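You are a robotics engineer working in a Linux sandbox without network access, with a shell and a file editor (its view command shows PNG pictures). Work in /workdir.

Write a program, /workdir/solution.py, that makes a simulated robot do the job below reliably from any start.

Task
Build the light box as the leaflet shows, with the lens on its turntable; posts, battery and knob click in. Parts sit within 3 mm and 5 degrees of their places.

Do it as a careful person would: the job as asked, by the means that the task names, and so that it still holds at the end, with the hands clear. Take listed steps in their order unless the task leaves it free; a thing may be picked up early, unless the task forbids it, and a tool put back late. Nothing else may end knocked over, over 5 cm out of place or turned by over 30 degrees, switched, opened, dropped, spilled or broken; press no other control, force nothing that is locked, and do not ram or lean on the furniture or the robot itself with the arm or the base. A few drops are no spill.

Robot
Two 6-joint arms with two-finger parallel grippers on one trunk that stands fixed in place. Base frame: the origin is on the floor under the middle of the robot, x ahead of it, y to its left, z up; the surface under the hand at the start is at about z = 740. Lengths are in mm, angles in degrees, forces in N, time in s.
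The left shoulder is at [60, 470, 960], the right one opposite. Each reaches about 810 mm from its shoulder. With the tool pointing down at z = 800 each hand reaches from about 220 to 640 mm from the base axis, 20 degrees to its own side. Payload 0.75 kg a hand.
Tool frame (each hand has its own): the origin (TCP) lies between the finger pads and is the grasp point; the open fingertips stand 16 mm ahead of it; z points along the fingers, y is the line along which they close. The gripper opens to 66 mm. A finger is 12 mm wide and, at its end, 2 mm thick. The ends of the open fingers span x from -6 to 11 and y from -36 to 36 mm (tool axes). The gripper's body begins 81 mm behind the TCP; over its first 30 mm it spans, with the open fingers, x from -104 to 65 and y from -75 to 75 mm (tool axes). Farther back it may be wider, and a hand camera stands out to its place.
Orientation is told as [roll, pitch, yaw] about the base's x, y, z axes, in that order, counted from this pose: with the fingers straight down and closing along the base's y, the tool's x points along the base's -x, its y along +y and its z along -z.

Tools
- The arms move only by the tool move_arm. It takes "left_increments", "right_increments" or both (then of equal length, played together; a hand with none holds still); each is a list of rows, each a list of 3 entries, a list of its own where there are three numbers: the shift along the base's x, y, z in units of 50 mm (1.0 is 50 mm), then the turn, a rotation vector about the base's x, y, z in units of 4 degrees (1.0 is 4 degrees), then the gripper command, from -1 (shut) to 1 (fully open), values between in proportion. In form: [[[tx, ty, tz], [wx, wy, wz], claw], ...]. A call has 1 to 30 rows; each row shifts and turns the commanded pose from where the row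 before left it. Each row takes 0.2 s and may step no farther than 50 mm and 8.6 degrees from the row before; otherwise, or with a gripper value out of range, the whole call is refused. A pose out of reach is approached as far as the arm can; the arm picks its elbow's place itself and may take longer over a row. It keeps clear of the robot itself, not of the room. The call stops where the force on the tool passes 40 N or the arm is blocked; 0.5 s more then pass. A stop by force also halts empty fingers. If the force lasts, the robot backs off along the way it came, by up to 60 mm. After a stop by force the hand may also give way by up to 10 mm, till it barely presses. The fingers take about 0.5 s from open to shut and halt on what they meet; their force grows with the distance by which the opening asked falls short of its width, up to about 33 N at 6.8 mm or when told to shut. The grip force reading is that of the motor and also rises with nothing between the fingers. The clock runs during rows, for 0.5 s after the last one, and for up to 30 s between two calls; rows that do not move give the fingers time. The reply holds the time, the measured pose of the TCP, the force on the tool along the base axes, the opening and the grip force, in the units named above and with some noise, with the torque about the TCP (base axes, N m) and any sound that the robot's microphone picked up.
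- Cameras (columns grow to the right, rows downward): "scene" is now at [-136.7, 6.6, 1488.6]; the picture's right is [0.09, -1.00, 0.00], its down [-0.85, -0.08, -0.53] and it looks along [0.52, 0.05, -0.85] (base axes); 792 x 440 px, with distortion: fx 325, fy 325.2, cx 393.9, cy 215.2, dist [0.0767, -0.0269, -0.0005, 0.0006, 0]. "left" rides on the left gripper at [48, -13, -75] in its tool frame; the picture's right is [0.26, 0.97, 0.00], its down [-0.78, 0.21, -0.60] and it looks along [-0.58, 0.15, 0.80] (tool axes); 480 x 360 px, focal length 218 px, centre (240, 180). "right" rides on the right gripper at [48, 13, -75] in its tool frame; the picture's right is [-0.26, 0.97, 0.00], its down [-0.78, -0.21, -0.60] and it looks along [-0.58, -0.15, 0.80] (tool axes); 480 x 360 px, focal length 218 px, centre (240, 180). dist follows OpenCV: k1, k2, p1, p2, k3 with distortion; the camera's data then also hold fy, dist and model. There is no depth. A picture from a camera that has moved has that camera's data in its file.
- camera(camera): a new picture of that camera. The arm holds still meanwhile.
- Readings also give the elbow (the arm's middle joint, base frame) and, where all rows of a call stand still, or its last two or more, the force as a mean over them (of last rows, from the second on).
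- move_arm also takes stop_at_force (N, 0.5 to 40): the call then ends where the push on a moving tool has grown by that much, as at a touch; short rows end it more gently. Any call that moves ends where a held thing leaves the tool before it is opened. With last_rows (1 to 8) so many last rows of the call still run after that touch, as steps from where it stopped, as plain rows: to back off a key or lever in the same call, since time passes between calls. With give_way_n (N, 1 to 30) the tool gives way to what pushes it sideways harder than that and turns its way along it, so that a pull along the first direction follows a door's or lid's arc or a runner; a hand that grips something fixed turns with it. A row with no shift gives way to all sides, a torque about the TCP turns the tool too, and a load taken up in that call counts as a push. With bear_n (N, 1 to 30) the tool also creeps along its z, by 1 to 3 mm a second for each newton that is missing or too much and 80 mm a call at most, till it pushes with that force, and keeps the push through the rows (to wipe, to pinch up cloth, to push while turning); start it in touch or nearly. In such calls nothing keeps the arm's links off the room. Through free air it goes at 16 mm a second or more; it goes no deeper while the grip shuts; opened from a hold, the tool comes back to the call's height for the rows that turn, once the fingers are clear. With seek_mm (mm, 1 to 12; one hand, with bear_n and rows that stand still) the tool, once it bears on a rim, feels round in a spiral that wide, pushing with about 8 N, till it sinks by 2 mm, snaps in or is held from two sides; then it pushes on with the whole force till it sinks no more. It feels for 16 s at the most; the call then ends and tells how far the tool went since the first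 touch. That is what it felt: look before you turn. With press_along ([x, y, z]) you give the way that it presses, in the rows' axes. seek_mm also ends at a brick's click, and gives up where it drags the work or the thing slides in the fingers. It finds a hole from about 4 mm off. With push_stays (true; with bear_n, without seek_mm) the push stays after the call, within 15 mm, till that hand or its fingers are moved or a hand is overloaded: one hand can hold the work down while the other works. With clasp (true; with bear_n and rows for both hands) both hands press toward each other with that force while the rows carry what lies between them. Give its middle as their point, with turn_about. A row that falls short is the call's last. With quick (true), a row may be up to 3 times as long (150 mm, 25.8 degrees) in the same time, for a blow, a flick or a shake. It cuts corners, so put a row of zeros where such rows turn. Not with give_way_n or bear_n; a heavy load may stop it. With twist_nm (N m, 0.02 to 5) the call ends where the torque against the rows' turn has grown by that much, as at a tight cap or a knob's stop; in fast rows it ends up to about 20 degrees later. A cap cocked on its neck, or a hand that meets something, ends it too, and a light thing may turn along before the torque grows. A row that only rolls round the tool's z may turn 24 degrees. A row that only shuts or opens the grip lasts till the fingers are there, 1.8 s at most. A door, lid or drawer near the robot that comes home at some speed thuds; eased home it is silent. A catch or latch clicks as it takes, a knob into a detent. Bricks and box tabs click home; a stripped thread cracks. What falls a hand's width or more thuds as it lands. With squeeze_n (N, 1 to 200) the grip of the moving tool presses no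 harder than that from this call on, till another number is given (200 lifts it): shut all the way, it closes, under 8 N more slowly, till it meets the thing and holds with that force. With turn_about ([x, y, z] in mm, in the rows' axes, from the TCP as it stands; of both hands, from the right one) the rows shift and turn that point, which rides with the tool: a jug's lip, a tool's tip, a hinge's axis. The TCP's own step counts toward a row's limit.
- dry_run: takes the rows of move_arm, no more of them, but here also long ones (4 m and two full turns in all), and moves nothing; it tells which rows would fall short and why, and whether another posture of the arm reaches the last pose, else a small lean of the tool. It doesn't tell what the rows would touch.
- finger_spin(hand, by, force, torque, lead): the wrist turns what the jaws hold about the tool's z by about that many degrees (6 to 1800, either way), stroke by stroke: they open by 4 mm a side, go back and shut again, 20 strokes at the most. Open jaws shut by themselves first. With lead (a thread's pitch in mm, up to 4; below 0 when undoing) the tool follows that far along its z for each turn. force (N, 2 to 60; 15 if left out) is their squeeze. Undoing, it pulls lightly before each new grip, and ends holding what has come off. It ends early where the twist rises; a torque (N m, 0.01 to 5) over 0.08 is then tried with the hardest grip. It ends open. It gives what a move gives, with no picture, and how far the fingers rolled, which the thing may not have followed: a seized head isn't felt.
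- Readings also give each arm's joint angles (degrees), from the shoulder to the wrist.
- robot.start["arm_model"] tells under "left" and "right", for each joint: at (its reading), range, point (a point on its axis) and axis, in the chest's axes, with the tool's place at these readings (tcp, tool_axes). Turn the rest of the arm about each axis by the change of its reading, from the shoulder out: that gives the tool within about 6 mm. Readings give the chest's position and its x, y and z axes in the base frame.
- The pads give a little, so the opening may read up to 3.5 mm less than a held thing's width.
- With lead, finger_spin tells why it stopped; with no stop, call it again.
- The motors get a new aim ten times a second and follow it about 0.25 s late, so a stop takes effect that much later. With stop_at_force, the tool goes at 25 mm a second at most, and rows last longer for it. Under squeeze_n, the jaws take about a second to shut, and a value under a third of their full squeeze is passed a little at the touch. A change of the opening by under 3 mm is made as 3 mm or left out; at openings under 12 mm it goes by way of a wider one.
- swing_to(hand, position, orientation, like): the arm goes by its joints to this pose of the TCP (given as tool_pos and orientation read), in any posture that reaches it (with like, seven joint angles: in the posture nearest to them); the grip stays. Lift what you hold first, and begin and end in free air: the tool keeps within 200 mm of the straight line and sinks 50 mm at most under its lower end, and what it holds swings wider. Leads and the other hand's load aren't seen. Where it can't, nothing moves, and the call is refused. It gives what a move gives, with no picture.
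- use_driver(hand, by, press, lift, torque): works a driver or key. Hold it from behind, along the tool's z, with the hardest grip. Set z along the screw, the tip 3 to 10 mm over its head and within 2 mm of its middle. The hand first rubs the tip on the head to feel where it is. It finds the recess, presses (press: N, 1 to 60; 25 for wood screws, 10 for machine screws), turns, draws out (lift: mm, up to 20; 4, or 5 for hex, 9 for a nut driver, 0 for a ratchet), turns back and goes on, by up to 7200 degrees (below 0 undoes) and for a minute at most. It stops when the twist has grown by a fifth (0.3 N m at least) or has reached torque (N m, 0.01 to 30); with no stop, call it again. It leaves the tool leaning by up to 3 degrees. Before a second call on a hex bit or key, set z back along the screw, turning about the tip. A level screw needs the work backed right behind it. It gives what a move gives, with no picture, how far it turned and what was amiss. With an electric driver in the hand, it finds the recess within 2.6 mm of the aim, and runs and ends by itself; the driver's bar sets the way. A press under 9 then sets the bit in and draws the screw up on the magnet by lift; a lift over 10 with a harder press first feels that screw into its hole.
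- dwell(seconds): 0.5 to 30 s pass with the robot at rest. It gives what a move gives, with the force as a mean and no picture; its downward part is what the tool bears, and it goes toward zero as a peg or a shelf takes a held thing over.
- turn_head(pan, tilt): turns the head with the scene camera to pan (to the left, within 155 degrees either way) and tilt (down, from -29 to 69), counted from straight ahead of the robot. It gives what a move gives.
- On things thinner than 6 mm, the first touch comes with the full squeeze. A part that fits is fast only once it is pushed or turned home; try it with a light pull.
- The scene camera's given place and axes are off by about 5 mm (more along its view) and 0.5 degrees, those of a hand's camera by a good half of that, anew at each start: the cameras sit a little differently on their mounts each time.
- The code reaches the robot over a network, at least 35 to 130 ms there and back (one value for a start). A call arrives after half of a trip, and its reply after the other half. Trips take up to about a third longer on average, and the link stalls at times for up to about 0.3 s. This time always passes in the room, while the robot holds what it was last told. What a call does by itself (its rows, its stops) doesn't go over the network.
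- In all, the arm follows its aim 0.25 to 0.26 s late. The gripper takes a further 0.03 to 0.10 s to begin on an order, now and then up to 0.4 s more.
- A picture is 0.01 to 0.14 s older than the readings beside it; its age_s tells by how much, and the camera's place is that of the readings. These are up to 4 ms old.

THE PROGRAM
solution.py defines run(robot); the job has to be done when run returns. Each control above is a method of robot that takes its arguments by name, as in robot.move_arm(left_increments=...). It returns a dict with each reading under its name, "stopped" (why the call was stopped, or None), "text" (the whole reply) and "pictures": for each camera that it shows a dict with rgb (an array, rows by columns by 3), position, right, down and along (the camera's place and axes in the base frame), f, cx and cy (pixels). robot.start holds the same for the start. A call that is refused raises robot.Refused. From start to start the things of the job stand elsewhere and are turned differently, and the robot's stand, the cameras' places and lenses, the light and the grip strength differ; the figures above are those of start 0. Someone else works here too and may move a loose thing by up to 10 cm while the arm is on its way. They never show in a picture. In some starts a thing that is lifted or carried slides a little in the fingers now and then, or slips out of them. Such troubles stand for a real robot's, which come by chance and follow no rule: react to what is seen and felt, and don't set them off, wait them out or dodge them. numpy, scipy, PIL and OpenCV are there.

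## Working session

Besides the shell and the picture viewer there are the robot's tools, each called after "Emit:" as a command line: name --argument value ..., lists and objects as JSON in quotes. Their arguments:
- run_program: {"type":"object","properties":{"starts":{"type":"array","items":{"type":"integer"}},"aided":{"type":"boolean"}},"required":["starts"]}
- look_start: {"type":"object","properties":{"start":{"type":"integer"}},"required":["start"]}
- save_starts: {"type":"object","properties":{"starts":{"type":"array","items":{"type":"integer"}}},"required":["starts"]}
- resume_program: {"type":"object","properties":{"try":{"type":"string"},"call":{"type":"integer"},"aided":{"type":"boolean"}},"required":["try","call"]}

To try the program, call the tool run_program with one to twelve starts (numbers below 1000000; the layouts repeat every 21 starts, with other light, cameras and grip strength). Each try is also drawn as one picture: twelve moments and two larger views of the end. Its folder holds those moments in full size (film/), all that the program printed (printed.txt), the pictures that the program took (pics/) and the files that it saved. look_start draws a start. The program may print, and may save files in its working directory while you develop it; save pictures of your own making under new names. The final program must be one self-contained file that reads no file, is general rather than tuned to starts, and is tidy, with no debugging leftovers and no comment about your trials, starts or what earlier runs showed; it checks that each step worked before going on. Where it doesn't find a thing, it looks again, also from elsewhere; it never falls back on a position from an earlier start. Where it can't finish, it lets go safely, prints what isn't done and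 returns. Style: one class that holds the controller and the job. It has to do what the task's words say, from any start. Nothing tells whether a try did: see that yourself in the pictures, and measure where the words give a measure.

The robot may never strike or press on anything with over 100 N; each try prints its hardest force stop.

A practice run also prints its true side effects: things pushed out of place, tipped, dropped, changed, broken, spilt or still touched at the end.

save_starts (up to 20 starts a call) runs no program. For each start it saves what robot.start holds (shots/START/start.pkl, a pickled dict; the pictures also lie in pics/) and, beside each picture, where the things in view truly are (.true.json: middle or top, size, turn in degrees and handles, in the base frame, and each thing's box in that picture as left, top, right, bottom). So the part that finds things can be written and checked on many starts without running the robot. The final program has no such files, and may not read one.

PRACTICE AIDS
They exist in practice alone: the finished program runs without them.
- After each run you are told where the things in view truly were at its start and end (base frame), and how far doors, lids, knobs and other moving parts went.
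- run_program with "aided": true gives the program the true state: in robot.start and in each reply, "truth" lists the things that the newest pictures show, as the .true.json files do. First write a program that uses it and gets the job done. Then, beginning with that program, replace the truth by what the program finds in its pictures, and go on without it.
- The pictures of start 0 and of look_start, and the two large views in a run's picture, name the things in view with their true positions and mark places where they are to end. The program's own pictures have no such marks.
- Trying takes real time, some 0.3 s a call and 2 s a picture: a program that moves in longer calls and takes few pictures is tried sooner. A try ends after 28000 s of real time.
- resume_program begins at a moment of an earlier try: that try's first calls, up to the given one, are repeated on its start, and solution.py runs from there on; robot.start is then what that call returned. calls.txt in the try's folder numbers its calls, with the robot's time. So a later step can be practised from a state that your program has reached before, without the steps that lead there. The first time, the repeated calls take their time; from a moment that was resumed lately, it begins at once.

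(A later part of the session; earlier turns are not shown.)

```bash
cd /workdir; cat src/1_geometry.py src/2_kit.py
```

```text
"""Builds the light box in the leaflet's order.

Every thing is a model with edges and solids. A Kalman filter fits the edges to the pictures and so
finds the parts, their seat in the fingers and the arms' own errors. Grips, viewpoints and paths are
searched against the solids. Lengths are in mm, angles in degrees, forces in N.
"""
from types import SimpleNamespace as Record

import cv2
import numpy as np
from scipy.optimize import linprog, lsq_linear
from scipy.sparse.csgraph import dijkstra
from scipy.spatial.transform import Rotation

# ---------------------------------------------------------------- frames

X, Y, Z = np.eye(3)
RAD = np.pi / 180


def frame(position=(0, 0, 0), axes=np.eye(3)):
    position, axes = np.asarray(position, float), np.asarray(axes, float)
    T = np.zeros(np.broadcast_shapes(position.shape[:-1], axes.shape[:-2]) + (4, 4))
    T[..., :3, :3], T[..., :3, 3], T[..., 3, 3] = axes, position, 1
    return T


def shift(x=0, y=0, z=0):
    return frame(np.stack(np.broadcast_arrays(x, y, z), -1))


def spin(axis, angle):
    K = np.cross(np.eye(3), axis)
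    angle = np.asarray(angle, float)[..., None, None] * RAD
    return frame(axes=np.eye(3) + np.sin(angle) * K + (1 - np.cos(angle)) * (K @ K))


def twist(step):
    """The frame that a shift and a rotation vector (six numbers) lead to."""
    step = np.asarray(step, float)
    return frame(step[..., :3], Rotation.from_rotvec(step[..., 3:] * RAD).as_matrix())


def untwist(T):
    return np.concatenate([T[..., :3, 3], Rotation.from_matrix(T[..., :3, :3]).as_rotvec() / RAD], -1)


def inv(T):
    back = np.swapaxes(T[..., :3, :3], -1, -2)
    return frame(-(back @ T[..., :3, 3:])[..., 0], back)


def put(T, points):
    return np.asarray(points, float) @ np.swapaxes(T[..., :3, :3], -1, -2) + T[..., None, :3, 3]


def adjoint(T):
    """Carries a small step of the frame T into the frame in which T is given."""
    R = T[:3, :3]
    return np.block([[R, np.cross(np.eye(3), T[:3, 3]) @ R * RAD], [np.zeros((3, 3)), R]])


def norm(v):
    return np.linalg.norm(v, axis=-1)


def unit(v):
    v = np.asarray(v, float)
    return v / np.maximum(norm(v), 1e-9)[..., None]


def dot(a, b):
    return np.sum(a * b, -1)


def grid(*ranges):
    return np.stack(np.meshgrid(*ranges, indexing="ij"), -1).reshape(-1, len(ranges)).astype(float)


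def each(A, B):
    """All products of a frame of A and a frame of B."""
    return (A.reshape(-1, 1, 4, 4) @ B.reshape(1, -1, 4, 4)).reshape(-1, 4, 4)


def pointing(azimuth, tilt, roll=0):
    """Tool axes with the fingers tilted from straight down toward an azimuth."""
    return spin(Z, azimuth) @ spin(Y, 180 - np.asarray(tilt, float)) @ spin(Z, roll)


# ---------------------------------------------------------------- the robot

UPPER_ARM, FOREARM, HAND = np.hypot(60, 300), 300.0, 200.0
ELBOW_KINK = np.arctan2(60, 300) / RAD
LOWEST_JOINTS = np.array([-60, -90, 25, -168, 13, -168])
HIGHEST_JOINTS = np.array([150, 66, 160, 168, 116, 168])
JOINT_AXES = (Z, Y, Y, Z, Y, Z)
LEVERS = np.array([9, 9, 7, 3.5, 4, 2.5])  # mm that a degree of each joint moves the hand
STIFFNESS = np.array([8, 4.5, 6.5, 2, 2.2, 1])  # N m per degree
WIDEST = 66.0
PAD = np.array([3.5, 0, 9])  # middle between the pads, in the tool frame
TIP = np.array([4, 0, 16.5])
STAND_OFF = 45.0
PARKED = np.array([12.0, -21, 113, 0, 88, 12])


def links(side, q):
    """The frames of the six joints; the last one is the tool's."""
    waist = shift(60, -470 * side, 960) @ spin(Z, side * q[..., 0])
    shoulder = waist @ spin(Y, q[..., 1])
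    elbow = shoulder @ shift(60, 0, 300) @ spin(Y, q[..., 2])
    roll = elbow @ shift(z=FOREARM) @ spin(Z, side * q[..., 3])
    wrist = roll @ spin(Y, q[..., 4])
    return waist, shoulder, elbow, roll, wrist, wrist @ spin(Z, side * q[..., 5]) @ shift(z=HAND)


def joints_for(side, T):
    """Joint angles for tool frames; out of reach they are those of the stretched arm."""
    wrist = T[..., :3, 3] - HAND * T[..., :3, 2] - [60, -470 * side, 960]
    reach = np.clip(norm(wrist), 20, UPPER_ARM + FOREARM - 1e-3)
    azimuth = np.arctan2(wrist[..., 1], wrist[..., 0]) / RAD
    pitch = np.arctan2(norm(wrist[..., :2]), wrist[..., 2]) / RAD
    lift = np.arccos((UPPER_ARM**2 + reach**2 - FOREARM**2) / (2 * UPPER_ARM * reach)) / RAD
    bend = np.arccos((reach**2 - UPPER_ARM**2 - FOREARM**2) / (2 * UPPER_ARM * FOREARM)) / RAD
    M = spin(Y, lift - pitch - bend) @ spin(Z, -azimuth) @ T
    return np.stack([side * azimuth, pitch - lift - ELBOW_KINK, bend + ELBOW_KINK,
                     side * np.arctan2(M[..., 1, 2], M[..., 0, 2]) / RAD,
                     np.arccos(np.clip(M[..., 2, 2], -1, 1)) / RAD,
                     side * np.arctan2(M[..., 2, 1], -M[..., 2, 0]) / RAD], -1)


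def joint_steps(side, q, into):
    """The step of the frame `into` that a degree of each joint makes, as columns."""
    back = inv(into)
    return np.stack([adjoint(back @ link)[:, 3:] @ axis * (side if axis is Z else 1)
                     for link, axis in zip(links(side, q), JOINT_AXES)], 1)


def outreach(q):
    """How far the wrist stands out from the shoulder, which has to bear it."""
    return (UPPER_ARM * np.sin((q[..., 1] + ELBOW_KINK) * RAD) + FOREARM * np.sin((q[..., 1] + q[..., 2]) * RAD))[..., None]


def slack(q):
    """Half the band in which friction holds each joint."""
    return [0.14, 0, 0.47, 0.2, 0.26, 0.1] + outreach(q) * [0, 0.00195, 0, 0, 0, 0]


def sag(q):
    """How far the middle of that band lies from the joint's order."""
    return outreach(q) * [0, 0.0022, 0.0014, 0, 0, 0]


def strides(side, q):
    """The steps between postures, as shares of the most that one row may take."""
    tools = links(side, q)[-1]
    steps = untwist(inv(tools[:-1]) @ tools[1:])
    return np.maximum(norm(steps[:, :3]) / 50, norm(steps[:, 3:]) / 8.6)


def paced(side, path):
    """One posture for each row along a path of postures, slow near its corners."""
    rows = []
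    for a, b in zip(path, path[1:]):
        q = np.linspace(a, b, 41)
        steps = strides(side, q)
        gone = np.cumsum(steps)
        speed = np.minimum(0.2 + 0.8 * np.minimum(gone, gone[-1] - gone), 0.72)
        times = np.maximum(steps / speed, np.abs(b - a).max() / 360)
        times = np.r_[0, np.cumsum(times + 1e-6)]
        shares = np.interp(np.linspace(0, times[-1], 1 + int(np.ceil(times[-1])))[1:], times, np.linspace(0, 1, 41))
        rows.append(a + shares[:, None] * (b - a))
    return np.vstack(rows)


def camera_mount(side):
    axes = [[-0.2561 * side, -0.7759, -0.5767], [0.9666, -0.2055 * side, -0.1528 * side], [0, -0.5965, 0.8026]]
    return frame([48.3, 12.8 * side, -74.5], Rotation.from_matrix(axes).as_matrix())


def hand_balls(side):
    """Balls that fill the shut hand: x, y, z, radius, and the way that each goes as it opens."""
    balls = []
    for z in (15, 10.5, 4, -4, -14, -27, -43, -60):
        back = (16.5 - z) / 66
        radius = 1 + 12 * back
        balls += [(x, way * (6 * back + radius), z, radius, way)
                  for x in (-1 - 24 * back + radius, 9 + 13 * back - radius) for way in (-1, 1)]
    balls += [(x, way * (3 + 5 * back), 16.5 - 66 * back, 3, way) for way in (-1, 1)
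              for back in (0.45, 0.6, 0.75, 0.9, 1.05) for x in (2 - 24 * back, 6 + 13 * back)]
    balls += [(17, 20 * way, -66, 17, way) for way in (-1, 1)]
    balls += [(x, y, -94, 16, 0) for x in (-20, 7) for y in range(-63, 64, 21)]
    balls += [(52, 13 * side, -84, 14, 0), (32, 6 * side, -95, 11, 0), (-55, 0, -115, 25, 0), (-85, 0, -108, 27, 0),
              (-98, 0, -126, 28, 0), (0, 0, -128, 27, 0), (0, 0, -165, 36, 0), (0, 0, -200, 40, 0)]
    return np.array(balls, float)


# Corners of a finger, y counted outward from its pad: the tip, the two long edges, the root.
FINGER = np.array([(8.7, 0.36, 17.1), (-1, 0, 15.9), (-25.9, 6.8, -52.1), (20, 28.4, -42.7)])
FINGER_ROOT = np.array([(33, 8, -54), (33, 40, -54), (-35, 9, -78), (-20, 50, -78), (20, 5, -66)])


def finger_edges(gap):
    rows = []
    for way in (-1, 1):
        corners = (FINGER + [0, gap / 2, 0]) * [1, way, 1]
        inside = corners.mean(0) + [0, 10 * way, -10]
        for a, b, count, first, last in ((0, 1, 4, 0.2, 0.8), (1, 2, 14, 0.05, 0.9), (0, 3, 10, 0.04, 0.6)):
            along = unit(corners[b] - corners[a])
            for point in np.linspace(corners[a], corners[b], 101)[np.linspace(100 * first, 100 * last, count, dtype=int)]:
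                rows.append(np.r_[point, along, along, unit(point - inside), DARKER])
    return np.array(rows)


# ---------------------------------------------------------------- shapes
# An edge row is a point, its tangent, the normals of the two faces that meet there, and a mark:
# the first face is brighter or darker than what lies beyond, either may be, or the surface is curved
# and shows an edge only in outline. A solid is a middle, half sizes, and whether it is round.

BRIGHTER, DARKER, PLAIN, CURVED = 1, -1, 0, 2


def line(a, b, face, beyond, mark=PLAIN, step=5.0):
    a, b = np.array(a, float), np.array(b, float)
    count = max(3, round(norm(b - a) / step))
    points = a + (b - a) * (np.arange(count)[:, None] + 1) / (count + 1)
    return np.hstack([points, np.tile(np.r_[unit(b - a), face, beyond, mark], (count, 1))])


def rim(x0, x1, y0, y1, z, face=Z, mark=PLAIN, hole=False, step=5.0):
    corners = [(x0, y0, z), (x1, y0, z), (x1, y1, z), (x0, y1, z), (x0, y0, z)]
    return np.vstack([line(a, b, face, -out if hole else out, mark, step)
                      for a, b, out in zip(corners, corners[1:], (-Y, X, Y, -X))])


def box_edges(x, y, z0, z1, step=5.0):
    uprights = [line((a * x, b * y, z0), (a * x, b * y, z1), a * X, b * Y, step=step) for a in (-1, 1) for b in (-1, 1)]
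    return np.vstack([rim(-x, x, -y, y, z1, step=step), rim(-x, x, -y, y, z0, -Z, step=step)] + uprights)


def circle(radius, z, face=Z, mark=PLAIN, hole=False, x=0, y=0):
    count = int(np.clip(2.5 * radius, 10, 48))
    turns = spin(Z, np.arange(count) * 360 / count)
    out, along = turns[:, :3, 0], turns[:, :3, 1]
    return np.hstack([out * radius + [x, y, z], along, np.tile(face, (count, 1)), -out if hole else out,
                      np.full((count, 1), mark)])


def barrel(radius, z0, z1, x=0, y=0):
    rows = []
    for turn in spin(Z, np.arange(0, 360, 15)):
        out, along = turn[:3, 0], turn[:3, 1] * np.tan(7.5 * RAD)
        foot = out * radius + [x, y, 0]
        rows.append(line(foot + z0 * Z, foot + z1 * Z, unit(out + along), unit(out - along), CURVED, 3))
    return np.vstack(rows)


def moved(T, edges):
    turned = [edges[:, k:k + 3] @ T[:3, :3].T for k in (3, 6, 9)]
    return np.hstack([put(T, edges[:, :3])] + turned + [edges[:, 12:]])


def block(x0, x1, y0, y1, z0, z1):
    return (x0 + x1) / 2, (y0 + y1) / 2, (z0 + z1) / 2, (x1 - x0) / 2, (y1 - y0) / 2, (z1 - z0) / 2, 0


def drum(radius, z0, z1, x=0, y=0):
    return x, y, (z0 + z1) / 2, radius, radius, (z1 - z0) / 2, 1


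def filling(solids):
    """Balls (x, y, z, radius) that roughly fill solids."""
    balls = []
    for solid in solids:
        half, least = solid[3:6], solid[3:6].min()
        ranges = [np.linspace(least - h, h - least, 1 + int(np.ceil((h - least) / 10))) for h in half]
        centres = grid(*ranges)
        if solid[6]:
            centres[:, :2] *= np.minimum(1, (half[0] - least) / np.maximum(norm(centres[:, :2]), 1e-6))[:, None]
        balls.append(np.c_[centres + solid[:3], np.full(len(centres), 1.15 * least)])
    return np.vstack(balls)


def arrange(placed):
    """Packs (frame, solids) pairs for the distance and ray tests."""
    back = inv(np.concatenate([T @ frame(solids[:, :3]) for T, solids in placed])).astype(np.float32)
    sizes = np.vstack([solids for _, solids in placed]).astype(np.float32)
    return Record(axes=back[:, :3, :3].transpose(1, 2, 0), origin=back[:, :3, 3].T, half=sizes[:, 3:6].T,
                  round=sizes[:, 6] > 0)


def distance(points, room):
    """From each point to the nearest solid; negative inside."""
    flat = points.reshape(-1, 3).astype(np.float32)
    nearest = np.empty(len(flat))
    for at in range(0, len(flat), 2000):
        x, y, z = (np.abs(flat[at:at + 2000] @ axes + origin) for axes, origin in zip(room.axes, room.origin))
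        x[:, room.round] = np.hypot(x[:, room.round], y[:, room.round])
        y[:, room.round] = 0
        x, y, z = x - room.half[0], y - room.half[1], z - room.half[2]
        inside = np.minimum(np.maximum(np.maximum(x, y), z).min(1), 0)
        outside = np.maximum(x, 0)**2 + np.maximum(y, 0)**2 + np.maximum(z, 0)**2
        nearest[at:at + 2000] = np.sqrt(outside.min(1)) + inside
    return nearest.reshape(points.shape[:-1])


def hidden(eyes, points, room, balls):
    """Whether solids or balls stand between eyes and points."""
    eyes, points = np.broadcast_arrays(eyes, points)
    shape = points.shape[:-1]
    start, ray = points.reshape(-1, 3), (eyes - points).reshape(-1, 3)
    length, ray = norm(ray)[:, None], unit(ray)
    o = [start @ axes + origin for axes, origin in zip(room.axes, room.origin)]
    d = [ray @ axes + 1e-9 for axes in room.axes]
    half = room.half - 0.4
    enter = [(-np.sign(d[k]) * half[k] - o[k]) / d[k] for k in range(3)]
    leave = [(np.sign(d[k]) * half[k] - o[k]) / d[k] for k in range(3)]
    a, b = d[0]**2 + d[1]**2, o[0] * d[0] + o[1] * d[1]
    chord = np.sqrt(np.maximum(b * b - a * (o[0]**2 + o[1]**2 - half[0]**2), 0))
    first = np.maximum(np.where(room.round, (-b - chord) / a, np.maximum(enter[0], enter[1])), enter[2])
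    last = np.minimum(np.where(room.round, (-b + chord) / a, np.minimum(leave[0], leave[1])), leave[2])
    behind = ((first < last) & (first > 0) & (first < length)).any(1)
    along = ray @ balls[:, :3].T - dot(ray, start)[:, None]
    apart = dot(balls[:, :3], balls[:, :3]) - 2 * start @ balls[:, :3].T + dot(start, start)[:, None] - along**2
    behind |= ((along > 0) & (along < length) & (apart < balls[:, 3]**2)).any(1)
    return behind.reshape(shape)


# ---------------------------------------------------------------- the kit
# The deck's frame lies on its top at the centre pin, x toward the leaflet. The deck is loose on the work
# board, whose frame is where the deck's is at first. A part's frame lies at its foot, z up as it is built in.

DECK_HEIGHT, TABLE_TOP, BOARD_TOP = 768.0, -28.0, -20.0
WORK_AREA = grid(np.arange(-210, 270, 3), np.arange(-500, 460, 3))
SEARCH_PLACES = [(160, 220), (160, 80), (160, -120), (20, 150), (-120, -280), (-165, -100), (60, -300), (-150, 80), (20, 300)]
HANDY_DECK = 448.0  # here both arms reach all round the deck with bent elbows
LONGEST_DRAW = 70.0  # any farther, and the near posts would stand beyond the board's edge
LEFT_MOVED = 44.0  # how far from its first place the deck may stay
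SPAN, POST_HEIGHT, RAIL_HEIGHT, TURNTABLE_TOP = 95.0, 140.0, 12.0, 26.0
SHAFT, POCKET = (-11.0, -134.0, 0.0), (37.0, -134.0, -11.0)
CORNERS = [(SPAN, -SPAN), (SPAN, SPAN), (-SPAN, -SPAN), (-SPAN, SPAN)]
BOARD_SOLIDS = np.array([block(-160, 200, -400, 400, -60, BOARD_TOP), block(-121, -89, 144, 366, -40, -2),
                         block(-3, 13, 181, 339, -40, 5), block(107, 123, 181, 339, -40, 5)])
DECK_SOLIDS = np.array([block(-110, 110, -110, 110, -40, 0), block(-29, 74, -155, -100, -40, 0),
                        drum(3.5, -5, 13), drum(3, -5, 10, *SHAFT[:2])])
DECK_EDGES = np.vstack(
    [rim(-110, 110, -110, 110, 0, mark=BRIGHTER, step=6)]
    + [rim(x - 6.3, x + 6.3, y - 6.3, y + 6.3, 0, mark=BRIGHTER, hole=True) for x, y in CORNERS]
    + [line((-29, -155, 0), (74, -155, 0), Z, -Y), line((-29, -155, 0), (-29, -112, 0), Z, -X),
       line((74, -155, 0), (74, -112, 0), Z, X)])
LEAFLET = shift(222, 0, TABLE_TOP) @ spin(Y, 27), np.array([block(0, 60, -200, 300, 0, 330)])
SURROUNDINGS = np.array([block(-500, 1500, -1200, 1200, 500, 740), block(-500, 195, -700, 700, 500, 810)]
                        + [drum(r, 700, top, 60, y) for r, top in ((130, 830), (60, 980)) for y in (-470, 470)])


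def pinches(points, closing, width, cost):
    """Grips at points of a part, closing along one of its axes and coming from all round that axis."""
    along = X if closing is Z else -Z
    turns = frame(axes=np.c_[np.cross(closing, along), closing, along]) @ spin(Z, [0, 180])
    frames = each(frame(points), each(turns, spin(Y, np.arange(0, 360, 7.5)))) @ frame(-PAD)
    return frames, np.full(len(frames), float(width)), cost(put(frames, [PAD])[:, 0], frames[:, :3, 2])


def kind(name, solids, edges, grips, turns, tint=(0, 0, 0), **traits):
    """A sort of part. It fits in `turns` ways round its z, goes into its place over the last `entry` mm, if its `feet`
    are within `play`, bears a `shove` where it sticks, and lies about in one of its `rests`."""
    solids = np.array(solids, float)
    frames, widths, costs = (np.concatenate(column) for column in zip(*grips))
    balls = hand_balls(1)
    balls[:, 3] += np.where(balls[:, 4] == 0, 5, -0.5)
    points = put(frames, balls[:, :3] + (widths[:, None] / 2 * balls[:, 4])[..., None] * Y)
    keep = (distance(points, arrange([(frame(), solids)])) > balls[:, 3]).all(1)
    if turns > 1:
        keep &= frames[:, :3, 1].sum(1) > 0
    defaults = dict(colour=None, clicks=False, set_down=False, rise=25.0, rests=[frame()], feet=np.zeros((1, 3)),
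                    play=2.0, shove=12, under=None, nearest=120, sights=circle(solids[0, 3] + 2, 2)[:, :3])
    return Record(name=name, solids=solids, edges=np.vstack(edges), balls=filling(solids), tint=unit(tint),
                  grips=frames[keep], widths=widths[keep], costs=costs[keep], middle=solids[0, :3],
                  turns=spin(Z, np.arange(turns) * 360 / turns), **{**defaults, **traits})


def slant(direction):
    return np.arccos(np.clip(-direction[:, 2], -1, 1)) / RAD


def post_edges():
    side = [line((10, 10, 0), (10, 10, POST_HEIGHT), X, Y), line((6, 6, -14), (6, 6, 0), X, Y, step=3)]
    for way in (-1, 1):
        side += [line((10, 2.6 * way, 0), (10, 2.6 * way, POST_HEIGHT), X, -way * Y, BRIGHTER, 10),
                 line((10, 2.6 * way, 0), (10, 10 * way, 0), -Z, X),
                 line((10, 2.6 * way, POST_HEIGHT), (10, 10 * way, POST_HEIGHT), Z, X)]
    return [moved(turn, np.vstack(side)) for turn in spin(Z, [0, 90, 180, 270])]


def beam(name, half_length, half_width, height, pins, **traits):
    holes = [circle(4.25, height, mark=BRIGHTER, hole=True, x=x) for x in (-SPAN, SPAN)]
    return kind(name, [block(-half_length, half_length, -half_width, half_width, 0, height)]
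                + [drum(3, height - 1, height + 11, x) for x in pins],
                [box_edges(half_length, half_width, 0, height)] + holes,
                [pinches(grid(np.arange(-84, 85, 12), [0], [10]), Y, 2 * half_width,
                         lambda at, way: (at[:, 0] / 35)**2 + (slant(way) / 60)**2)], 2, entry=11.0,
                feet=grid([-SPAN, SPAN], [0], [0]), play=2.4, nearest=170, sights=grid([-95, -60, 0, 60, 95], [-13, 13], [-12, 6]), **traits)


def panel(name, **traits):
    points = np.vstack([grid(np.arange(-72, 73, 12), [0], [125]), grid([-77, 77], [0], [35, 65, 95])])
    return kind(name, [block(-89, 89, -1.5, 1.5, 0, 137)], [box_edges(89, 1.5, 0, 137, 6)],
                [pinches(points, Y, 3, lambda at, way: (at[:, 0] / 40)**2 + (slant(way) / 70)**2)], 2,
                entry=POST_HEIGHT, rise=150.0, nearest=170, sights=grid([-85, -45, 0, 45, 85], [-3, 3], [0, 30]),
                feet=grid([-87, 87], [0], [0]), play=1.3, shove=6, under=POST, **traits)


TURNTABLE = kind("turntable", [drum(29, 13.5, 24), drum(17.5, 0, 14)],
                 [circle(29, 24), circle(29, 13.5, -Z), barrel(29, 13.5, 24), circle(17.5, 0.3, -Z), barrel(17.5, 0, 13)],
                 [pinches([(0, 0, 19)], Y, 58, lambda at, way: (slant(way) / 40)**2)], 24, (-1, -1, -1),
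                 colour="dark", entry=11.0, set_down=True)
LENS = kind("lens", [drum(24.4, 0, 46)], [circle(24.2, 44.2), circle(24.4, 37.5, mark=BRIGHTER), barrel(24.4, 14, 34)],
            [pinches([(0, 0, 28), (0, 0, 36)], Y, 49, lambda at, way: (slant(way) / 40)**2)], 24, (-1, -1, -1),
            colour="red ring", under=TURNTABLE, entry=0.0, set_down=True)
KNOB = kind("knob", [drum(11, 0, 18)], [circle(11, 18), circle(11, 0, -Z), barrel(11, 0, 18)],
            [pinches([(0, 0, 12)], Y, 22, lambda at, way: (slant(way) / 40)**2)], 24, (1, -0.3, -0.7),
            colour="orange", entry=10.0, clicks=True, set_down=True)
BATTERY = kind("battery", [block(-28, 28, -13, 13, 0, 64)], [box_edges(27.1, 12.4, 0.9, 63.1, 4)],
               [pinches(grid([0], [0, -4], [18, 32, 46]), X, 56, lambda at, way: (at[:, 2] / 16 - 2)**2 - at[:, 1] / 4),
                pinches(grid([0], [0], [32, 50]), Y, 26, lambda at, way: (slant(way) / 60)**2),
                pinches(grid([-12, 0, 12], [-5], [32]), Z, 64, lambda at, way: 7 + np.abs(at[:, 0]) / 12)], 1, (-1, 0.6, -0.4),
               colour="green", entry=11.0, clicks=True, set_down=True, rise=35.0, rests=[spin(X, -90)])
POST = kind("post", [block(-10, 10, -10, 10, 0, POST_HEIGHT), block(-6, 6, -6, 6, -16, 1),
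                     drum(3.1, POST_HEIGHT - 1, POST_HEIGHT + 11)], post_edges(),
            [pinches(grid([0], [0], [45, 65, 85, 105, 125]), Y, 20,
                     lambda at, way: ((at[:, 2] - 100) / 50)**2 + ((slant(way) - 50) / 35)**2)], 4,
            entry=16.0, clicks=True, rise=40.0, feet=grid([0], [0], [-16]), sights=grid([-11, 11], [-11, 11], [-20, 0, 30]))
BACKDROP = panel("backdrop", tint=(-1, -0.2, 0.6))
DIFFUSER = panel("diffuser")
RAIL = beam("rail", 106, 9, RAIL_HEIGHT, (-50, 50), tint=(-1, -1, -1), colour="dark", under=POST)
BAR = beam("light bar", 107, 11, 13, (), tint=(0.6, 0.2, -1), colour="gold", under=RAIL)

# The leaflet's steps: a sort of part and its place on the deck.
STEPS = ([(TURNTABLE, shift(z=TURNTABLE_TOP - 24)), (LENS, shift(z=TURNTABLE_TOP)), (KNOB, frame(SHAFT)), (BATTERY, frame(POCKET))]
         + [(POST, shift(x, y)) for x, y in CORNERS]
         + [(BACKDROP, shift(SPAN) @ spin(Z, 90)), (DIFFUSER, shift(y=-SPAN)), (DIFFUSER, shift(y=SPAN))]
         + [(RAIL, shift(0, y, POST_HEIGHT)) for y in (SPAN, -SPAN)]
         + [(BAR, shift(x, 0, POST_HEIGHT + RAIL_HEIGHT) @ spin(Z, 90)) for x in (50, -50)])
# Where the racks on the work board hold their parts.
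RACKED = ([(POST, shift(-105, y, -2)) for y in (165, 225, 285, 345)] + [(BACKDROP, shift(60, 200, -17))]
          + [(DIFFUSER, shift(60, y, -17)) for y in (260, 320)])


def top_of(solids, points):
    """Height of some blocks, or else of the table, under points."""
    over = (np.abs(points[..., None, :2] - solids[:, :2]) <= solids[:, 3:5]).all(-1)
    return np.where(over, solids[:, 2] + solids[:, 5], TABLE_TOP).max(-1)


def skin(solids, step=3.0):
    """Points spread through solids, out to their surfaces."""
    points = []
    for solid in solids:
        inner = grid(*[np.linspace(-h, h, 2 + int(2 * h / step)) for h in solid[3:6]])
        if solid[6]:
            inner[:, :2] *= np.minimum(1, solid[3] / np.maximum(norm(inner[:, :2]), 1e-6))[:, None]
        points.append(inner + solid[:3])
    return np.vstack(points)


def settled(sort, T, ground):
    """The pose in which a part comes to rest from T, and whether it lies near a step in the ground."""
    points = put(T, skin(sort.solids))
    points = points[points[:, 2] < points[:, 2].min() + 1]
    middle = put(T, [sort.middle])[0]
    lever = points[:, :2] - middle[:2]
    rise, along_x, along_y = linprog([1, 0, 0], -np.c_[np.ones(len(points)), lever], points[:, 2] - ground(points),
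                                     bounds=[(None, None), (-0.4, 0.4), (-0.4, 0.4)]).x
    about = frame(np.r_[middle[:2], points[:, 2].min()])
    uneven = np.ptp(ground(points[:, None] + grid([-4, 4], [-4, 4], [0]))) > 0
    return about @ twist([0, 0, rise, along_y / RAD, -along_x / RAD, 0]) @ inv(about) @ T, uneven
```

```bash
cd /workdir; cat src/3_pictures.py src/4_belief.py
```

```text
# ---------------------------------------------------------------- pictures

HUES = {"orange": (0.72, 0.45), "gold": (0.33, 0.9), "green": (-0.5, 0.3), "red": (0.8, 0.1)}


def project(view, points):
    """Pixels of points in the camera's frame."""
    depth = np.maximum(points[..., 2], 1.0)
    x, y = points[..., 0] / depth, points[..., 1] / depth
    if view.dist is not None:
        k1, k2, p1, p2, k3 = view.dist
        r = np.minimum(x * x + y * y, 2.5)
        gain = 1 + r * (k1 + r * (k2 + r * k3))
        x, y = x * gain + 2 * p1 * x * y + p2 * (r + 2 * x * x), y * gain + p1 * (r + 2 * y * y) + 2 * p2 * x * y
    return np.stack([x, y], -1) * view.focal + view.centre


def sample(image, pixels):
    """The image at pixels of any shape; zero outside it."""
    flat = pixels.reshape(-1, 2).astype(np.float32)
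    padded = np.vstack([flat, np.zeros((-len(flat) % 1024 + 1024, 2), np.float32)]).reshape(-1, 1024, 2)
    values = cv2.remap(image, padded, None, cv2.INTER_LINEAR)
    return values.reshape((-1,) + image.shape[2:])[:len(flat)].reshape(pixels.shape[:-1] + image.shape[2:])


def blank_out(mask, pixels):
    hull = cv2.convexHull(np.clip(pixels, -4000, 4000).round().astype(np.int32))
    cv2.fillConvexPoly(mask, hull, 0)


def facing(eye, edges):
    """Which edge rows show toward an eye, and which of them are outline."""
    toward = unit(eye - edges[:, :3])
    a, b = dot(toward, edges[:, 6:9]), dot(toward, edges[:, 9:12])
    outline = (a > 0) != (b > 0)
    return np.where(edges[:, 12] == CURVED, outline, np.maximum(a, b) > 0.05), outline


def marks(view, T, edges, tint):
    """Pixels of edge rows, the direction across them, and the step in colour expected that way."""
    outline = facing(inv(T)[:3, 3], edges)[1]
    signed = np.abs(edges[:, 12]) == 1
    inward = np.where(signed[:, None], -edges[:, 9:12], -edges[:, 6:9] - edges[:, 9:12])
    pixels, ahead, inner = (project(view, put(T, edges[:, :3] + 0.2 * d)) for d in (0, edges[:, 3:6], inward))
    across = unit(ahead - pixels)[:, ::-1] * [-1, 1]
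    across *= np.where(dot(across, inner - pixels) < 0, -1, 1)[:, None]
    return pixels, across, np.where(signed[:, None], edges[:, 12:] * unit([1, 1, 1]), outline[:, None] * tint)


def contrast(difference, expected):
    return np.where(expected.any(-1), dot(difference, expected), norm(difference)) / np.sqrt(3)


def pixel_steps(view, T, points, across):
    """How far each pixel goes across its edge for a step of the body."""
    pixels = project(view, put(T, points))
    slope = np.stack([dot(project(view, put(T, points + 0.1 * d)) - pixels, across) / 0.1 for d in (X, Y, Z)], 1)
    return np.hstack([slope, np.cross(points, slope) * RAD])


def nearest_steps(view, pixels, across, expected, reach):
    """Offset and strength of the likeliest step in colour within reach of each pixel."""
    offsets = np.arange(-reach - 1, reach + 1.01, 0.5)
    along = across[:, ::-1] * [1, -1]
    where = pixels[:, None] + offsets[:, None] * across[:, None]
    profile = sum(sample(view.image, where + k * along[:, None]) for k in (-1, 0, 1)) / 3
    strength = contrast(profile[:, 2:] - profile[:, :-2], expected[:, None])
    before, here, after = strength[:, :-2], strength[:, 1:-1], strength[:, 2:]
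    peaks = (here >= before) & (here > after) & (here > 2)
    merit = np.where(peaks, np.sqrt(np.abs(here)) * np.exp(-0.5 * (offsets[2:-2] / (0.8 * reach))**2), 0)
    best = np.arange(len(pixels)), merit.argmax(1)
    a, b, c = before[best], here[best], after[best]
    found = merit[best] > 0
    return np.where(found, offsets[best[1] + 2] + 0.25 * (a - c) / np.minimum(a - 2 * b + c, -1e-6), 0), b * found


def search_edges(view, T, edges, tint, cov, random):
    """The step of the body, among those that cov allows, that lays its edges best on the picture."""
    edges = edges[::1 + len(edges) // 90]
    pixels, across, expected = marks(view, T, edges, tint)
    root = np.linalg.cholesky(cov)
    spread = np.sqrt(np.mean(norm(pixel_steps(view, T, edges[:, :3], across) @ root)**2))
    best, scale = np.zeros((1, 6)), 1.3
    while spread * scale > 1.2:
        blur = np.clip(spread * scale / 5, 1, 4)
        image = cv2.GaussianBlur(view.image, (0, 0), blur)
        count = 2500 if spread * scale > 4 else 700
        tries = np.vstack([best, best[random.integers(len(best), size=count)] + scale * random.normal(size=(count, 6))])
        pixels = project(view, put(T @ twist(tries @ root.T), edges[:, :3]))
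        step = contrast(sample(image, pixels + blur * across) - sample(image, pixels - blur * across), expected)
        merit = (step / (np.abs(step) + 15) * sample(view.free, pixels)).mean(1) - 0.003 * dot(tries, tries)
        best, scale = tries[np.argsort(-merit)[:12]], scale / 2.5
    return best[0] @ root.T


def fit_edges(view, T, edges, tint, cov, step):
    """Refines a step of the body. Gives it with its covariance and the share of edge rows that were met."""
    prior = np.linalg.inv(cov)
    for reach in (4, 3, 2, 2):
        now = T @ twist(step)
        pixels, across, expected = marks(view, now, edges, tint)
        offset, strength = nearest_steps(view, pixels, across, expected, reach)
        strength *= sample(view.free, pixels) > 0.99
        J, change = pixel_steps(view, now, edges[:, :3], across), np.zeros(6)
        for width in np.array([0.6, 0.4, 0.25, 0.25]) * reach:
            weight = np.minimum(strength / 10, 1) / (1 + ((offset - J @ change) / width)**2)**2 / 0.7**2
            information = prior + J.T @ (J * weight[:, None])
            change = np.linalg.solve(information, J.T @ (weight * offset) - prior @ step)
        step = untwist(twist(step) @ twist(change))
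    return step, np.linalg.inv(information), np.mean((strength > 3) & (np.abs(offset - J @ change) < 0.8))


def likeness(view, colour):
    """From 0 to 1, how much each pixel has the colour of a part."""
    brightness = view.image.mean(2)
    bright = view.image[(brightness > np.median(brightness)) & (view.image.max(2) < 250)]
    logs = np.log((view.image + 12) / (np.median(bright, 0) + 12))
    chroma = logs[..., :2] - logs[..., 1:]

    def hue(name):
        aim = np.array(HUES[name])
        return np.clip(3 * chroma @ aim / dot(aim, aim) - 0.6, 0, 1) * np.clip((unit(chroma) @ unit(aim) - 0.85) / 0.1, 0, 1)

    dark = np.clip(-logs.max(2) / 0.7, 0, 1)
    if colour == "red ring":
        red = hue("red")
        return (np.maximum(dark, red) * cv2.dilate(red, np.ones((view.span, view.span)))).astype(np.float32)
    return (dark if colour == "dark" else hue(colour)).astype(np.float32)


# ---------------------------------------------------------------- the job

DRIFT = [0.7, 0.7, 0.7, 0.15, 0.15, 0.15]  # what an arm's error changes by from posture to posture
SLIDE = np.array([1.5, 0.4, 1.5, 0.4, 1.5, 0.4])  # how a part may shift between the pads
KNOCK = np.array([6, 6, 0.01, 0.01, 0.01, 2])  # how a thing may shift on its support
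FIXED = [0.01] * 6


def strain(q, leeway=0):
    """Cost of postures; infinite beyond the joints' limits."""
    over = np.stack([(42 - q[..., 2]) / 10, (30 - q[..., 4]) / 8, (q[..., 4] - 105) / 8,
                     (np.abs(q[..., 3]) - 120) / 25, (np.abs(q[..., 5]) - 135) / 20], -1)
    allowed = ((q > LOWEST_JOINTS - leeway) & (q < HIGHEST_JOINTS + leeway)).all(-1)
    return np.where(allowed, (np.maximum(over, 0)**2).sum(-1), np.inf)


def cheapest(costs, surcharge, chunk=48, patience=30):
    """Index and total of the least cost, working out the dear surcharge only where it can matter."""
    order = np.argsort(costs)[:np.isfinite(costs).sum()]
    best, least = None, np.inf
    for at in range(0, min(len(order), chunk * patience), chunk):
        some = order[at:at + chunk]
        if costs[some[0]] + 0.3 >= least:
            break
        totals = costs[some] + surcharge(some)
        if totals.min() < least:
            best, least = some[totals.argmin()], totals.min()
    return best, least


def best_of(plans):
    return min((plan for plan in plans if plan), key=lambda plan: plan.cost, default=None)


def apart(a, a_radii, b, b_radii):
    """The least gap between two sets of balls."""
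    squares = dot(a, a)[..., :, None] + dot(b, b)[..., None, :] - 2 * a @ np.swapaxes(b, -1, -2)
    return (np.sqrt(np.maximum(squares, 0)) - a_radii[:, None] - b_radii).min((-1, -2))


def opening(width):
    return np.minimum(width + 16, WIDEST)


class LightBoxBuilder:
    """Sees, plans and moves. A step that goes wrong raises RuntimeError and is tried again."""

    def __init__(self, robot):
        self.robot = robot
        self.random = np.random.default_rng(0)
        self.nodes, self.cov = [], np.zeros((0, 0))
        self.arms = [self.new_arm("left", -1), self.new_arm("right", 1)]
        self.neck = self.new_node("neck", None, frame(), FIXED)
        self.head = self.new_node("scene", self.neck, frame(), [5, 5, 8, 0.6, 0.6, 0.6])
        self.deck = self.new_node("deck", None, frame(), FIXED, edges=DECK_EDGES, solids=DECK_SOLIDS)
        self.board = self.new_node("board", None, frame(), FIXED, solids=BOARD_SOLIDS)
        self.parts = []
        self.clicked = False
        for sort, T in RACKED:
            self.new_part(sort, T, [1, 0.7, 0.7, 0.7, 0.7, 2 if sort is POST else 0.5]).sure = True
        self.take_readings(robot.start)
        for arm in self.arms:
            self.rest(arm)

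    # ------------------------------------------------------------ what is where

    def new_node(self, name, parent, T, spread, **more):
        """A frame that hangs on another one and takes six numbers of the filter's state."""
        at = len(self.cov)
        node = Record(name=name, parent=parent, T=T, at=slice(at, at + 6), arm=None, solids=None, tint=np.zeros(3), fast=False)
        vars(node).update(more)
        self.cov = np.pad(self.cov, (0, 6))
        self.nodes.append(node)
        self.doubt(node, spread)
        return node

    def new_arm(self, name, side):
        arm = Record(name=name, side=side, offset=np.zeros(6), claw=1.0, load=None, width=0.0, hand=hand_balls(side))
        arm.hand[:, 3] += np.where(arm.hand[:, 4] == 0, 4, 1.2 - arm.hand[:, 2] / 40)
        arm.joints = self.new_node("joints", None, frame(), [1, 1, 1, 2.5, 2.5, 4], arm=arm)
        arm.flange = self.new_node("flange", arm.joints, frame(), [1.5, 1.5, 1.5, 0.3, 0.3, 0.3])
        arm.tool = self.new_node("fingers", arm.flange, frame(), DRIFT, edges=finger_edges(WIDEST), fast=True)
        arm.camera = self.new_node(name, arm.tool, camera_mount(side), [2.5, 2.5, 2.5, 0.3, 0.3, 0.3])
        return arm

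    def new_part(self, sort, T, spread):
        part = self.new_node(sort.name, self.board, T, spread, kind=sort, edges=sort.edges, solids=sort.solids,
                             tint=sort.tint, place=None, sure=False)
        self.parts.append(part)
        return part

    def other(self, arm):
        return self.arms[arm is self.arms[0]]

    def held(self, body):
        return any(body.parent is arm.tool for arm in self.arms)

    def ground(self, points):
        """Height of table, board, rack or deck under points in the board's frame."""
        T = inv(self.deck.T) @ self.board.T
        return np.maximum(top_of(BOARD_SOLIDS, points), top_of(DECK_SOLIDS[:2], points[..., :2] @ T[:2, :2].T + T[:2, 3]))

    def posture(self, arm):
        return arm.read + arm.offset

    def world(self, node):
        if node.arm:
            return links(node.arm.side, self.posture(node.arm))[-1]
        return node.T if node.parent is None else self.world(node.parent) @ node.T

    def doubt(self, node, spread, about=frame(), anew=False):
        """Widens, or sets anew, the uncertainty of a node, by spreads along the axes of `about`."""
        if anew:
            self.cov[node.at], self.cov[:, node.at] = 0, 0
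        carry = adjoint(about)
        self.cov[node.at, node.at] += carry @ np.diag(np.square(spread)) @ carry.T

    def hang(self, part, parent, spread, about):
        """Makes a part ride with another frame; `about` is given in the base frame."""
        T = self.world(part)
        part.parent, part.T = parent, inv(self.world(parent)) @ T
        self.doubt(part, spread, inv(T) @ about, anew=True)

    def influence(self, node, into):
        """How the filter's state moves a node, as a step of the frame `into`."""
        A = np.zeros((6, len(self.cov)))
        while node is not None:
            if node.arm:
                A[:, node.at] = joint_steps(node.arm.side, self.posture(node.arm), into)
            else:
                A[:, node.at] = adjoint(inv(into) @ self.world(node))
            node = node.parent
        return A

    def uncertainty(self, part):
        """How far a part's feet may lie, on the level, from where they are thought to be over the deck."""
        spreads = []
        for foot in frame(put(self.world(part), part.kind.feet)):
            A = (self.influence(part, foot) - self.influence(self.deck, foot))[:2]
            spreads.append(np.linalg.eigvalsh(A @ self.cov @ A.T)[-1])
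        return np.sqrt(max(spreads))

    def correct(self, change):
        for node in self.nodes:
            if node.arm:
                node.arm.offset = node.arm.offset + change[node.at]
            else:
                node.T = node.T @ twist(change[node.at])

    def take_readings(self, reply):
        for arm in self.arms:
            axes = Rotation.from_euler("xyz", reply[arm.name + "_orientation"], degrees=True).as_matrix()
            arm.read = joints_for(arm.side, frame(reply[arm.name + "_tool_pos"], axes) @ pointing(0, 0))
            arm.gap = reply[arm.name + "_finger_gap"]

    # ------------------------------------------------------------ seeing

    def take_picture(self, arm=None):
        """A view through a hand's camera, or through the head's."""
        camera = arm.camera if arm else self.head
        picture = self.robot.camera(camera=camera.name)["pictures"][camera.name]
        axes = np.array([picture["right"], picture["down"], picture["along"]]).T
        T = frame(picture["position"], Rotation.from_matrix(axes).as_matrix())
        view = Record(camera=camera, arm=arm, image=cv2.GaussianBlur(picture["rgb"].astype(np.float32), (0, 0), 0.6),
                      focal=np.array([picture["f"], picture.get("fy", picture["f"])]), dist=picture.get("dist"),
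                      centre=np.array([picture["cx"], picture["cy"]]) - 0.5)
        view.free = np.pad(np.ones(np.subtract(view.image.shape[:2], 12), np.float32), 6)
        if arm:
            arm.read = joints_for(arm.side, T @ inv(camera_mount(arm.side)))
        else:
            self.neck.T = T
        return view

    def look(self, arm=None, *bodies):
        """Takes a picture and fits the deck and some bodies to it. Gives the view with each body's share of edges met."""
        view = self.take_picture(arm)
        if arm:
            self.mask_fingers(view)
        self.doubt(self.deck, [0.15, 0.15, 0.001, 0.001, 0.001, 0.03])
        view.met = [self.fit(view, body) for body in (self.deck,) + bodies][1:]
        return view

    def mask_fingers(self, view):
        fingers = np.ones_like(view.free)
        for way in (-1, 1):
            corners = (np.vstack([FINGER, FINGER_ROOT]) + [0, view.arm.gap / 2, 0]) * [1, way, 1]
            blank_out(fingers, project(view, put(inv(view.camera.T), corners)))
        view.free *= cv2.erode(fingers, np.ones((7, 7)))

    def blockers(self, but=None):
        """Balls of the arms that may stand in a line of sight."""
        sets = [self.balls(arm, self.posture(arm), arm.gap) for arm in self.arms if arm is not but]
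        return np.vstack([np.c_[centres, radii] for centres, radii in sets])

    def edges_in_view(self, view, body, T):
        edges = body.edges[facing(inv(T)[:3, 3], body.edges)[0]]
        points = put(T, edges[:, :3])
        edges = edges[(points[:, 2] > 15) & (sample(view.free, project(view, points)) > 0.99)]
        if body.solids is not None:
            eye = self.world(view.camera)
            room = self.room(body, (eye @ T, body.solids))
            edges = edges[~hidden(eye[:3, 3], put(eye @ T, edges[:, :3]), room, self.blockers(view.arm))]
        return edges

    def match(self, view, body, T, cov):
        """The step, within cov, that lays a body at T on its edges in a view, and how many of them it meets."""
        edges = self.edges_in_view(view, body, T)
        if len(edges) >= 12:
            step = search_edges(view, T, edges, body.tint, cov, self.random)
            edges = self.edges_in_view(view, body, T @ twist(step))
        if len(edges) >= 12:
            step, after, met = fit_edges(view, T, edges, body.tint, cov, step)
            if step @ np.linalg.solve(cov, step) < 45:
                return Record(step=step, cov=after, met=met, count=met * len(edges))
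        return Record(met=0.0, count=0)

    def mishap(self, body):
        """The covariance of a shift that a body may have suffered unnoticed."""
        if self.held(body):
            carry = adjoint(inv(body.T) @ frame(PAD)) * SLIDE * 5
            carry[:, 4] *= max(1, 70 / body.solids[0, 3:6].max())
        else:
            carry = adjoint(frame(axes=body.T[:3, :3].T)) * KNOCK
        return carry @ carry.T

    def fit(self, view, body, least=0.45):
        """Corrects the state by a body's edges in a view, if enough of them are met. Gives their share, or 0."""
        def seen():
            return inv(self.world(view.camera)) @ self.world(body)

        T, there = seen(), self.world(body)
        A = self.influence(body, there) - self.influence(view.camera, there)
        cov = A @ self.cov @ A.T + 1e-6 * np.eye(6)
        match = self.match(view, body, T, cov)
        if match.met < 0.88 and not body.fast:
            mishap = self.mishap(body)
            bold = self.match(view, body, T, cov + mishap)
            if bold.met > max(match.met + 0.1, 0.6) and bold.count > max(match.count + 4, 25):
                self.cov[body.at, body.at] += mishap
                match, cov = bold, cov + mishap
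        if match.met < least:
            return 0.0
        gain = np.linalg.solve(cov, A @ self.cov).T
        for _ in range(3):
            self.correct(gain @ untwist(inv(seen()) @ T @ twist(match.step)))
        self.cov -= gain @ (cov - match.cov) @ gain.T
        self.cov = (self.cov + self.cov.T) / 2
        return match.met

    def turn_battery(self, view, part):
        """Tells the battery's ends apart by the seam near its foot, and its faces by the white label."""
        def marks_seen(T):
            to_camera = inv(self.world(view.camera)) @ self.world(part.parent) @ T
            way = np.sign(inv(to_camera)[1, 3])
            points = grid(np.arange(4, 60, 0.5), [13 * way], np.arange(-20, 21, 2))[:, ::-1]
            face = np.log(sample(view.image.sum(2), project(view, put(to_camera, points))) + 30).reshape(-1, 21)
            rows = np.median(face, 1)
            seam = max(min(rows[k - 4], rows[k + 4]) - rows[k] for k in range(17, 28))
            return seam + 0.1 * ((np.percentile(face, 97) - np.median(face) > 0.3) == (way < 0))

        middle = frame(part.kind.middle)
        turns = middle @ each(spin(Y, [0, 90, 180, 270]), spin(Z, [0, 180])) @ inv(middle)
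        turn = max(turns, key=lambda turn: marks_seen(part.T @ turn))
        part.T, carry = part.T @ turn, adjoint(inv(turn))
        self.cov[part.at] = carry @ self.cov[part.at]
        self.cov[:, part.at] = self.cov[:, part.at] @ carry.T

    def unexplained(self, view):
        """The pixels on which neither the robot nor a known raised thing lies."""
        mask, back = view.free.copy(), inv(self.world(view.camera))
        placed = [(self.world(part), part.solids) for part in self.parts]
        placed += [(base.T, base.solids[1:] * [1, 1, 0, 1, 1, 0, 1] + [0, 0, -8, 0, 0, 12, 0]) for base in (self.deck, self.board)]
        for T, solids in placed:
            for solid in solids:
                points = put(back @ T, skin([solid + [0, 0, 0, 2, 2, 1, 0]], max(solid[3:6]) / 2))
                if points[:, 2].min() > 10:
                    blank_out(mask, project(view, points))
        balls = self.blockers(view.arm)
        points = put(back, balls[:, :3])
        for pixel, depth, radius in zip(project(view, points), points[:, 2], balls[:, 3]):
            if depth > radius and norm(pixel) < 3000:
                cv2.circle(mask, pixel.round().astype(int), int(view.focal[0] * (radius + 8) / depth) + 1, 0, -1)
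        return mask

    def detect(self, view, sort, spots):
        """The resting pose, at one of some spots of the board's frame, that best covers a patch of a part's colour."""
        to_camera = inv(self.world(view.camera)) @ self.board.T
        spots = np.c_[spots, self.ground(spots)]
        view.span = int(np.clip(90 * view.focal[0] / np.median(norm(put(to_camera, spots))), 5, 200))
        mask = self.unexplained(view)
        layers = np.dstack([likeness(view, sort.colour) * mask, mask])
        best, most = None, 0.0
        for rest in sort.rests:
            body = put(rest, skin(sort.solids[:1] - [0, 0, 0, 1.5, 1.5, 1.5, 0], 5))
            middle = body.mean(0)
            floor = put(rest, skin(sort.solids))[:, 2].min()
            rest, body = shift(-middle[0], -middle[1], -floor) @ rest, body - [middle[0], middle[1], floor]
            inside = body[self.random.permutation(len(body))[:48]]
            half, round_ = np.abs(body[:, :2]).max(0) + 9, sort.solids[0, 6] > 0 and abs(rest[2, 2]) > 0.9
            around = circle(half[0], 0) if round_ else rim(-half[0], half[0], -half[1], half[1], 0, step=half.sum() / 10)
            around = around[:, :3] + [0, 0, body[:, 2].mean()]
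            lit = sample(layers, project(view, put(to_camera, spots + [0, 0, body[:, 2].mean()])))[:, 0]
            near = spots[np.argsort(-lit)[:min(2500, (lit > 0.15).sum())]]
            for yaw in [0] if round_ else np.arange(0, 180, 300 / half.max()):
                poses = frame(near) @ spin(Z, yaw)
                within, without = (sample(layers, project(view, put(to_camera @ poses, points))).mean(1)
                                   for points in (inside, around))
                merit = within[:, 0] / np.maximum(within[:, 1], 0.7) - without[:, 0] / np.maximum(without[:, 1], 0.3)
                if len(near) and merit.max() > most:
                    best, most = poses[merit.argmax()] @ rest, merit.max()
        return best, most
```

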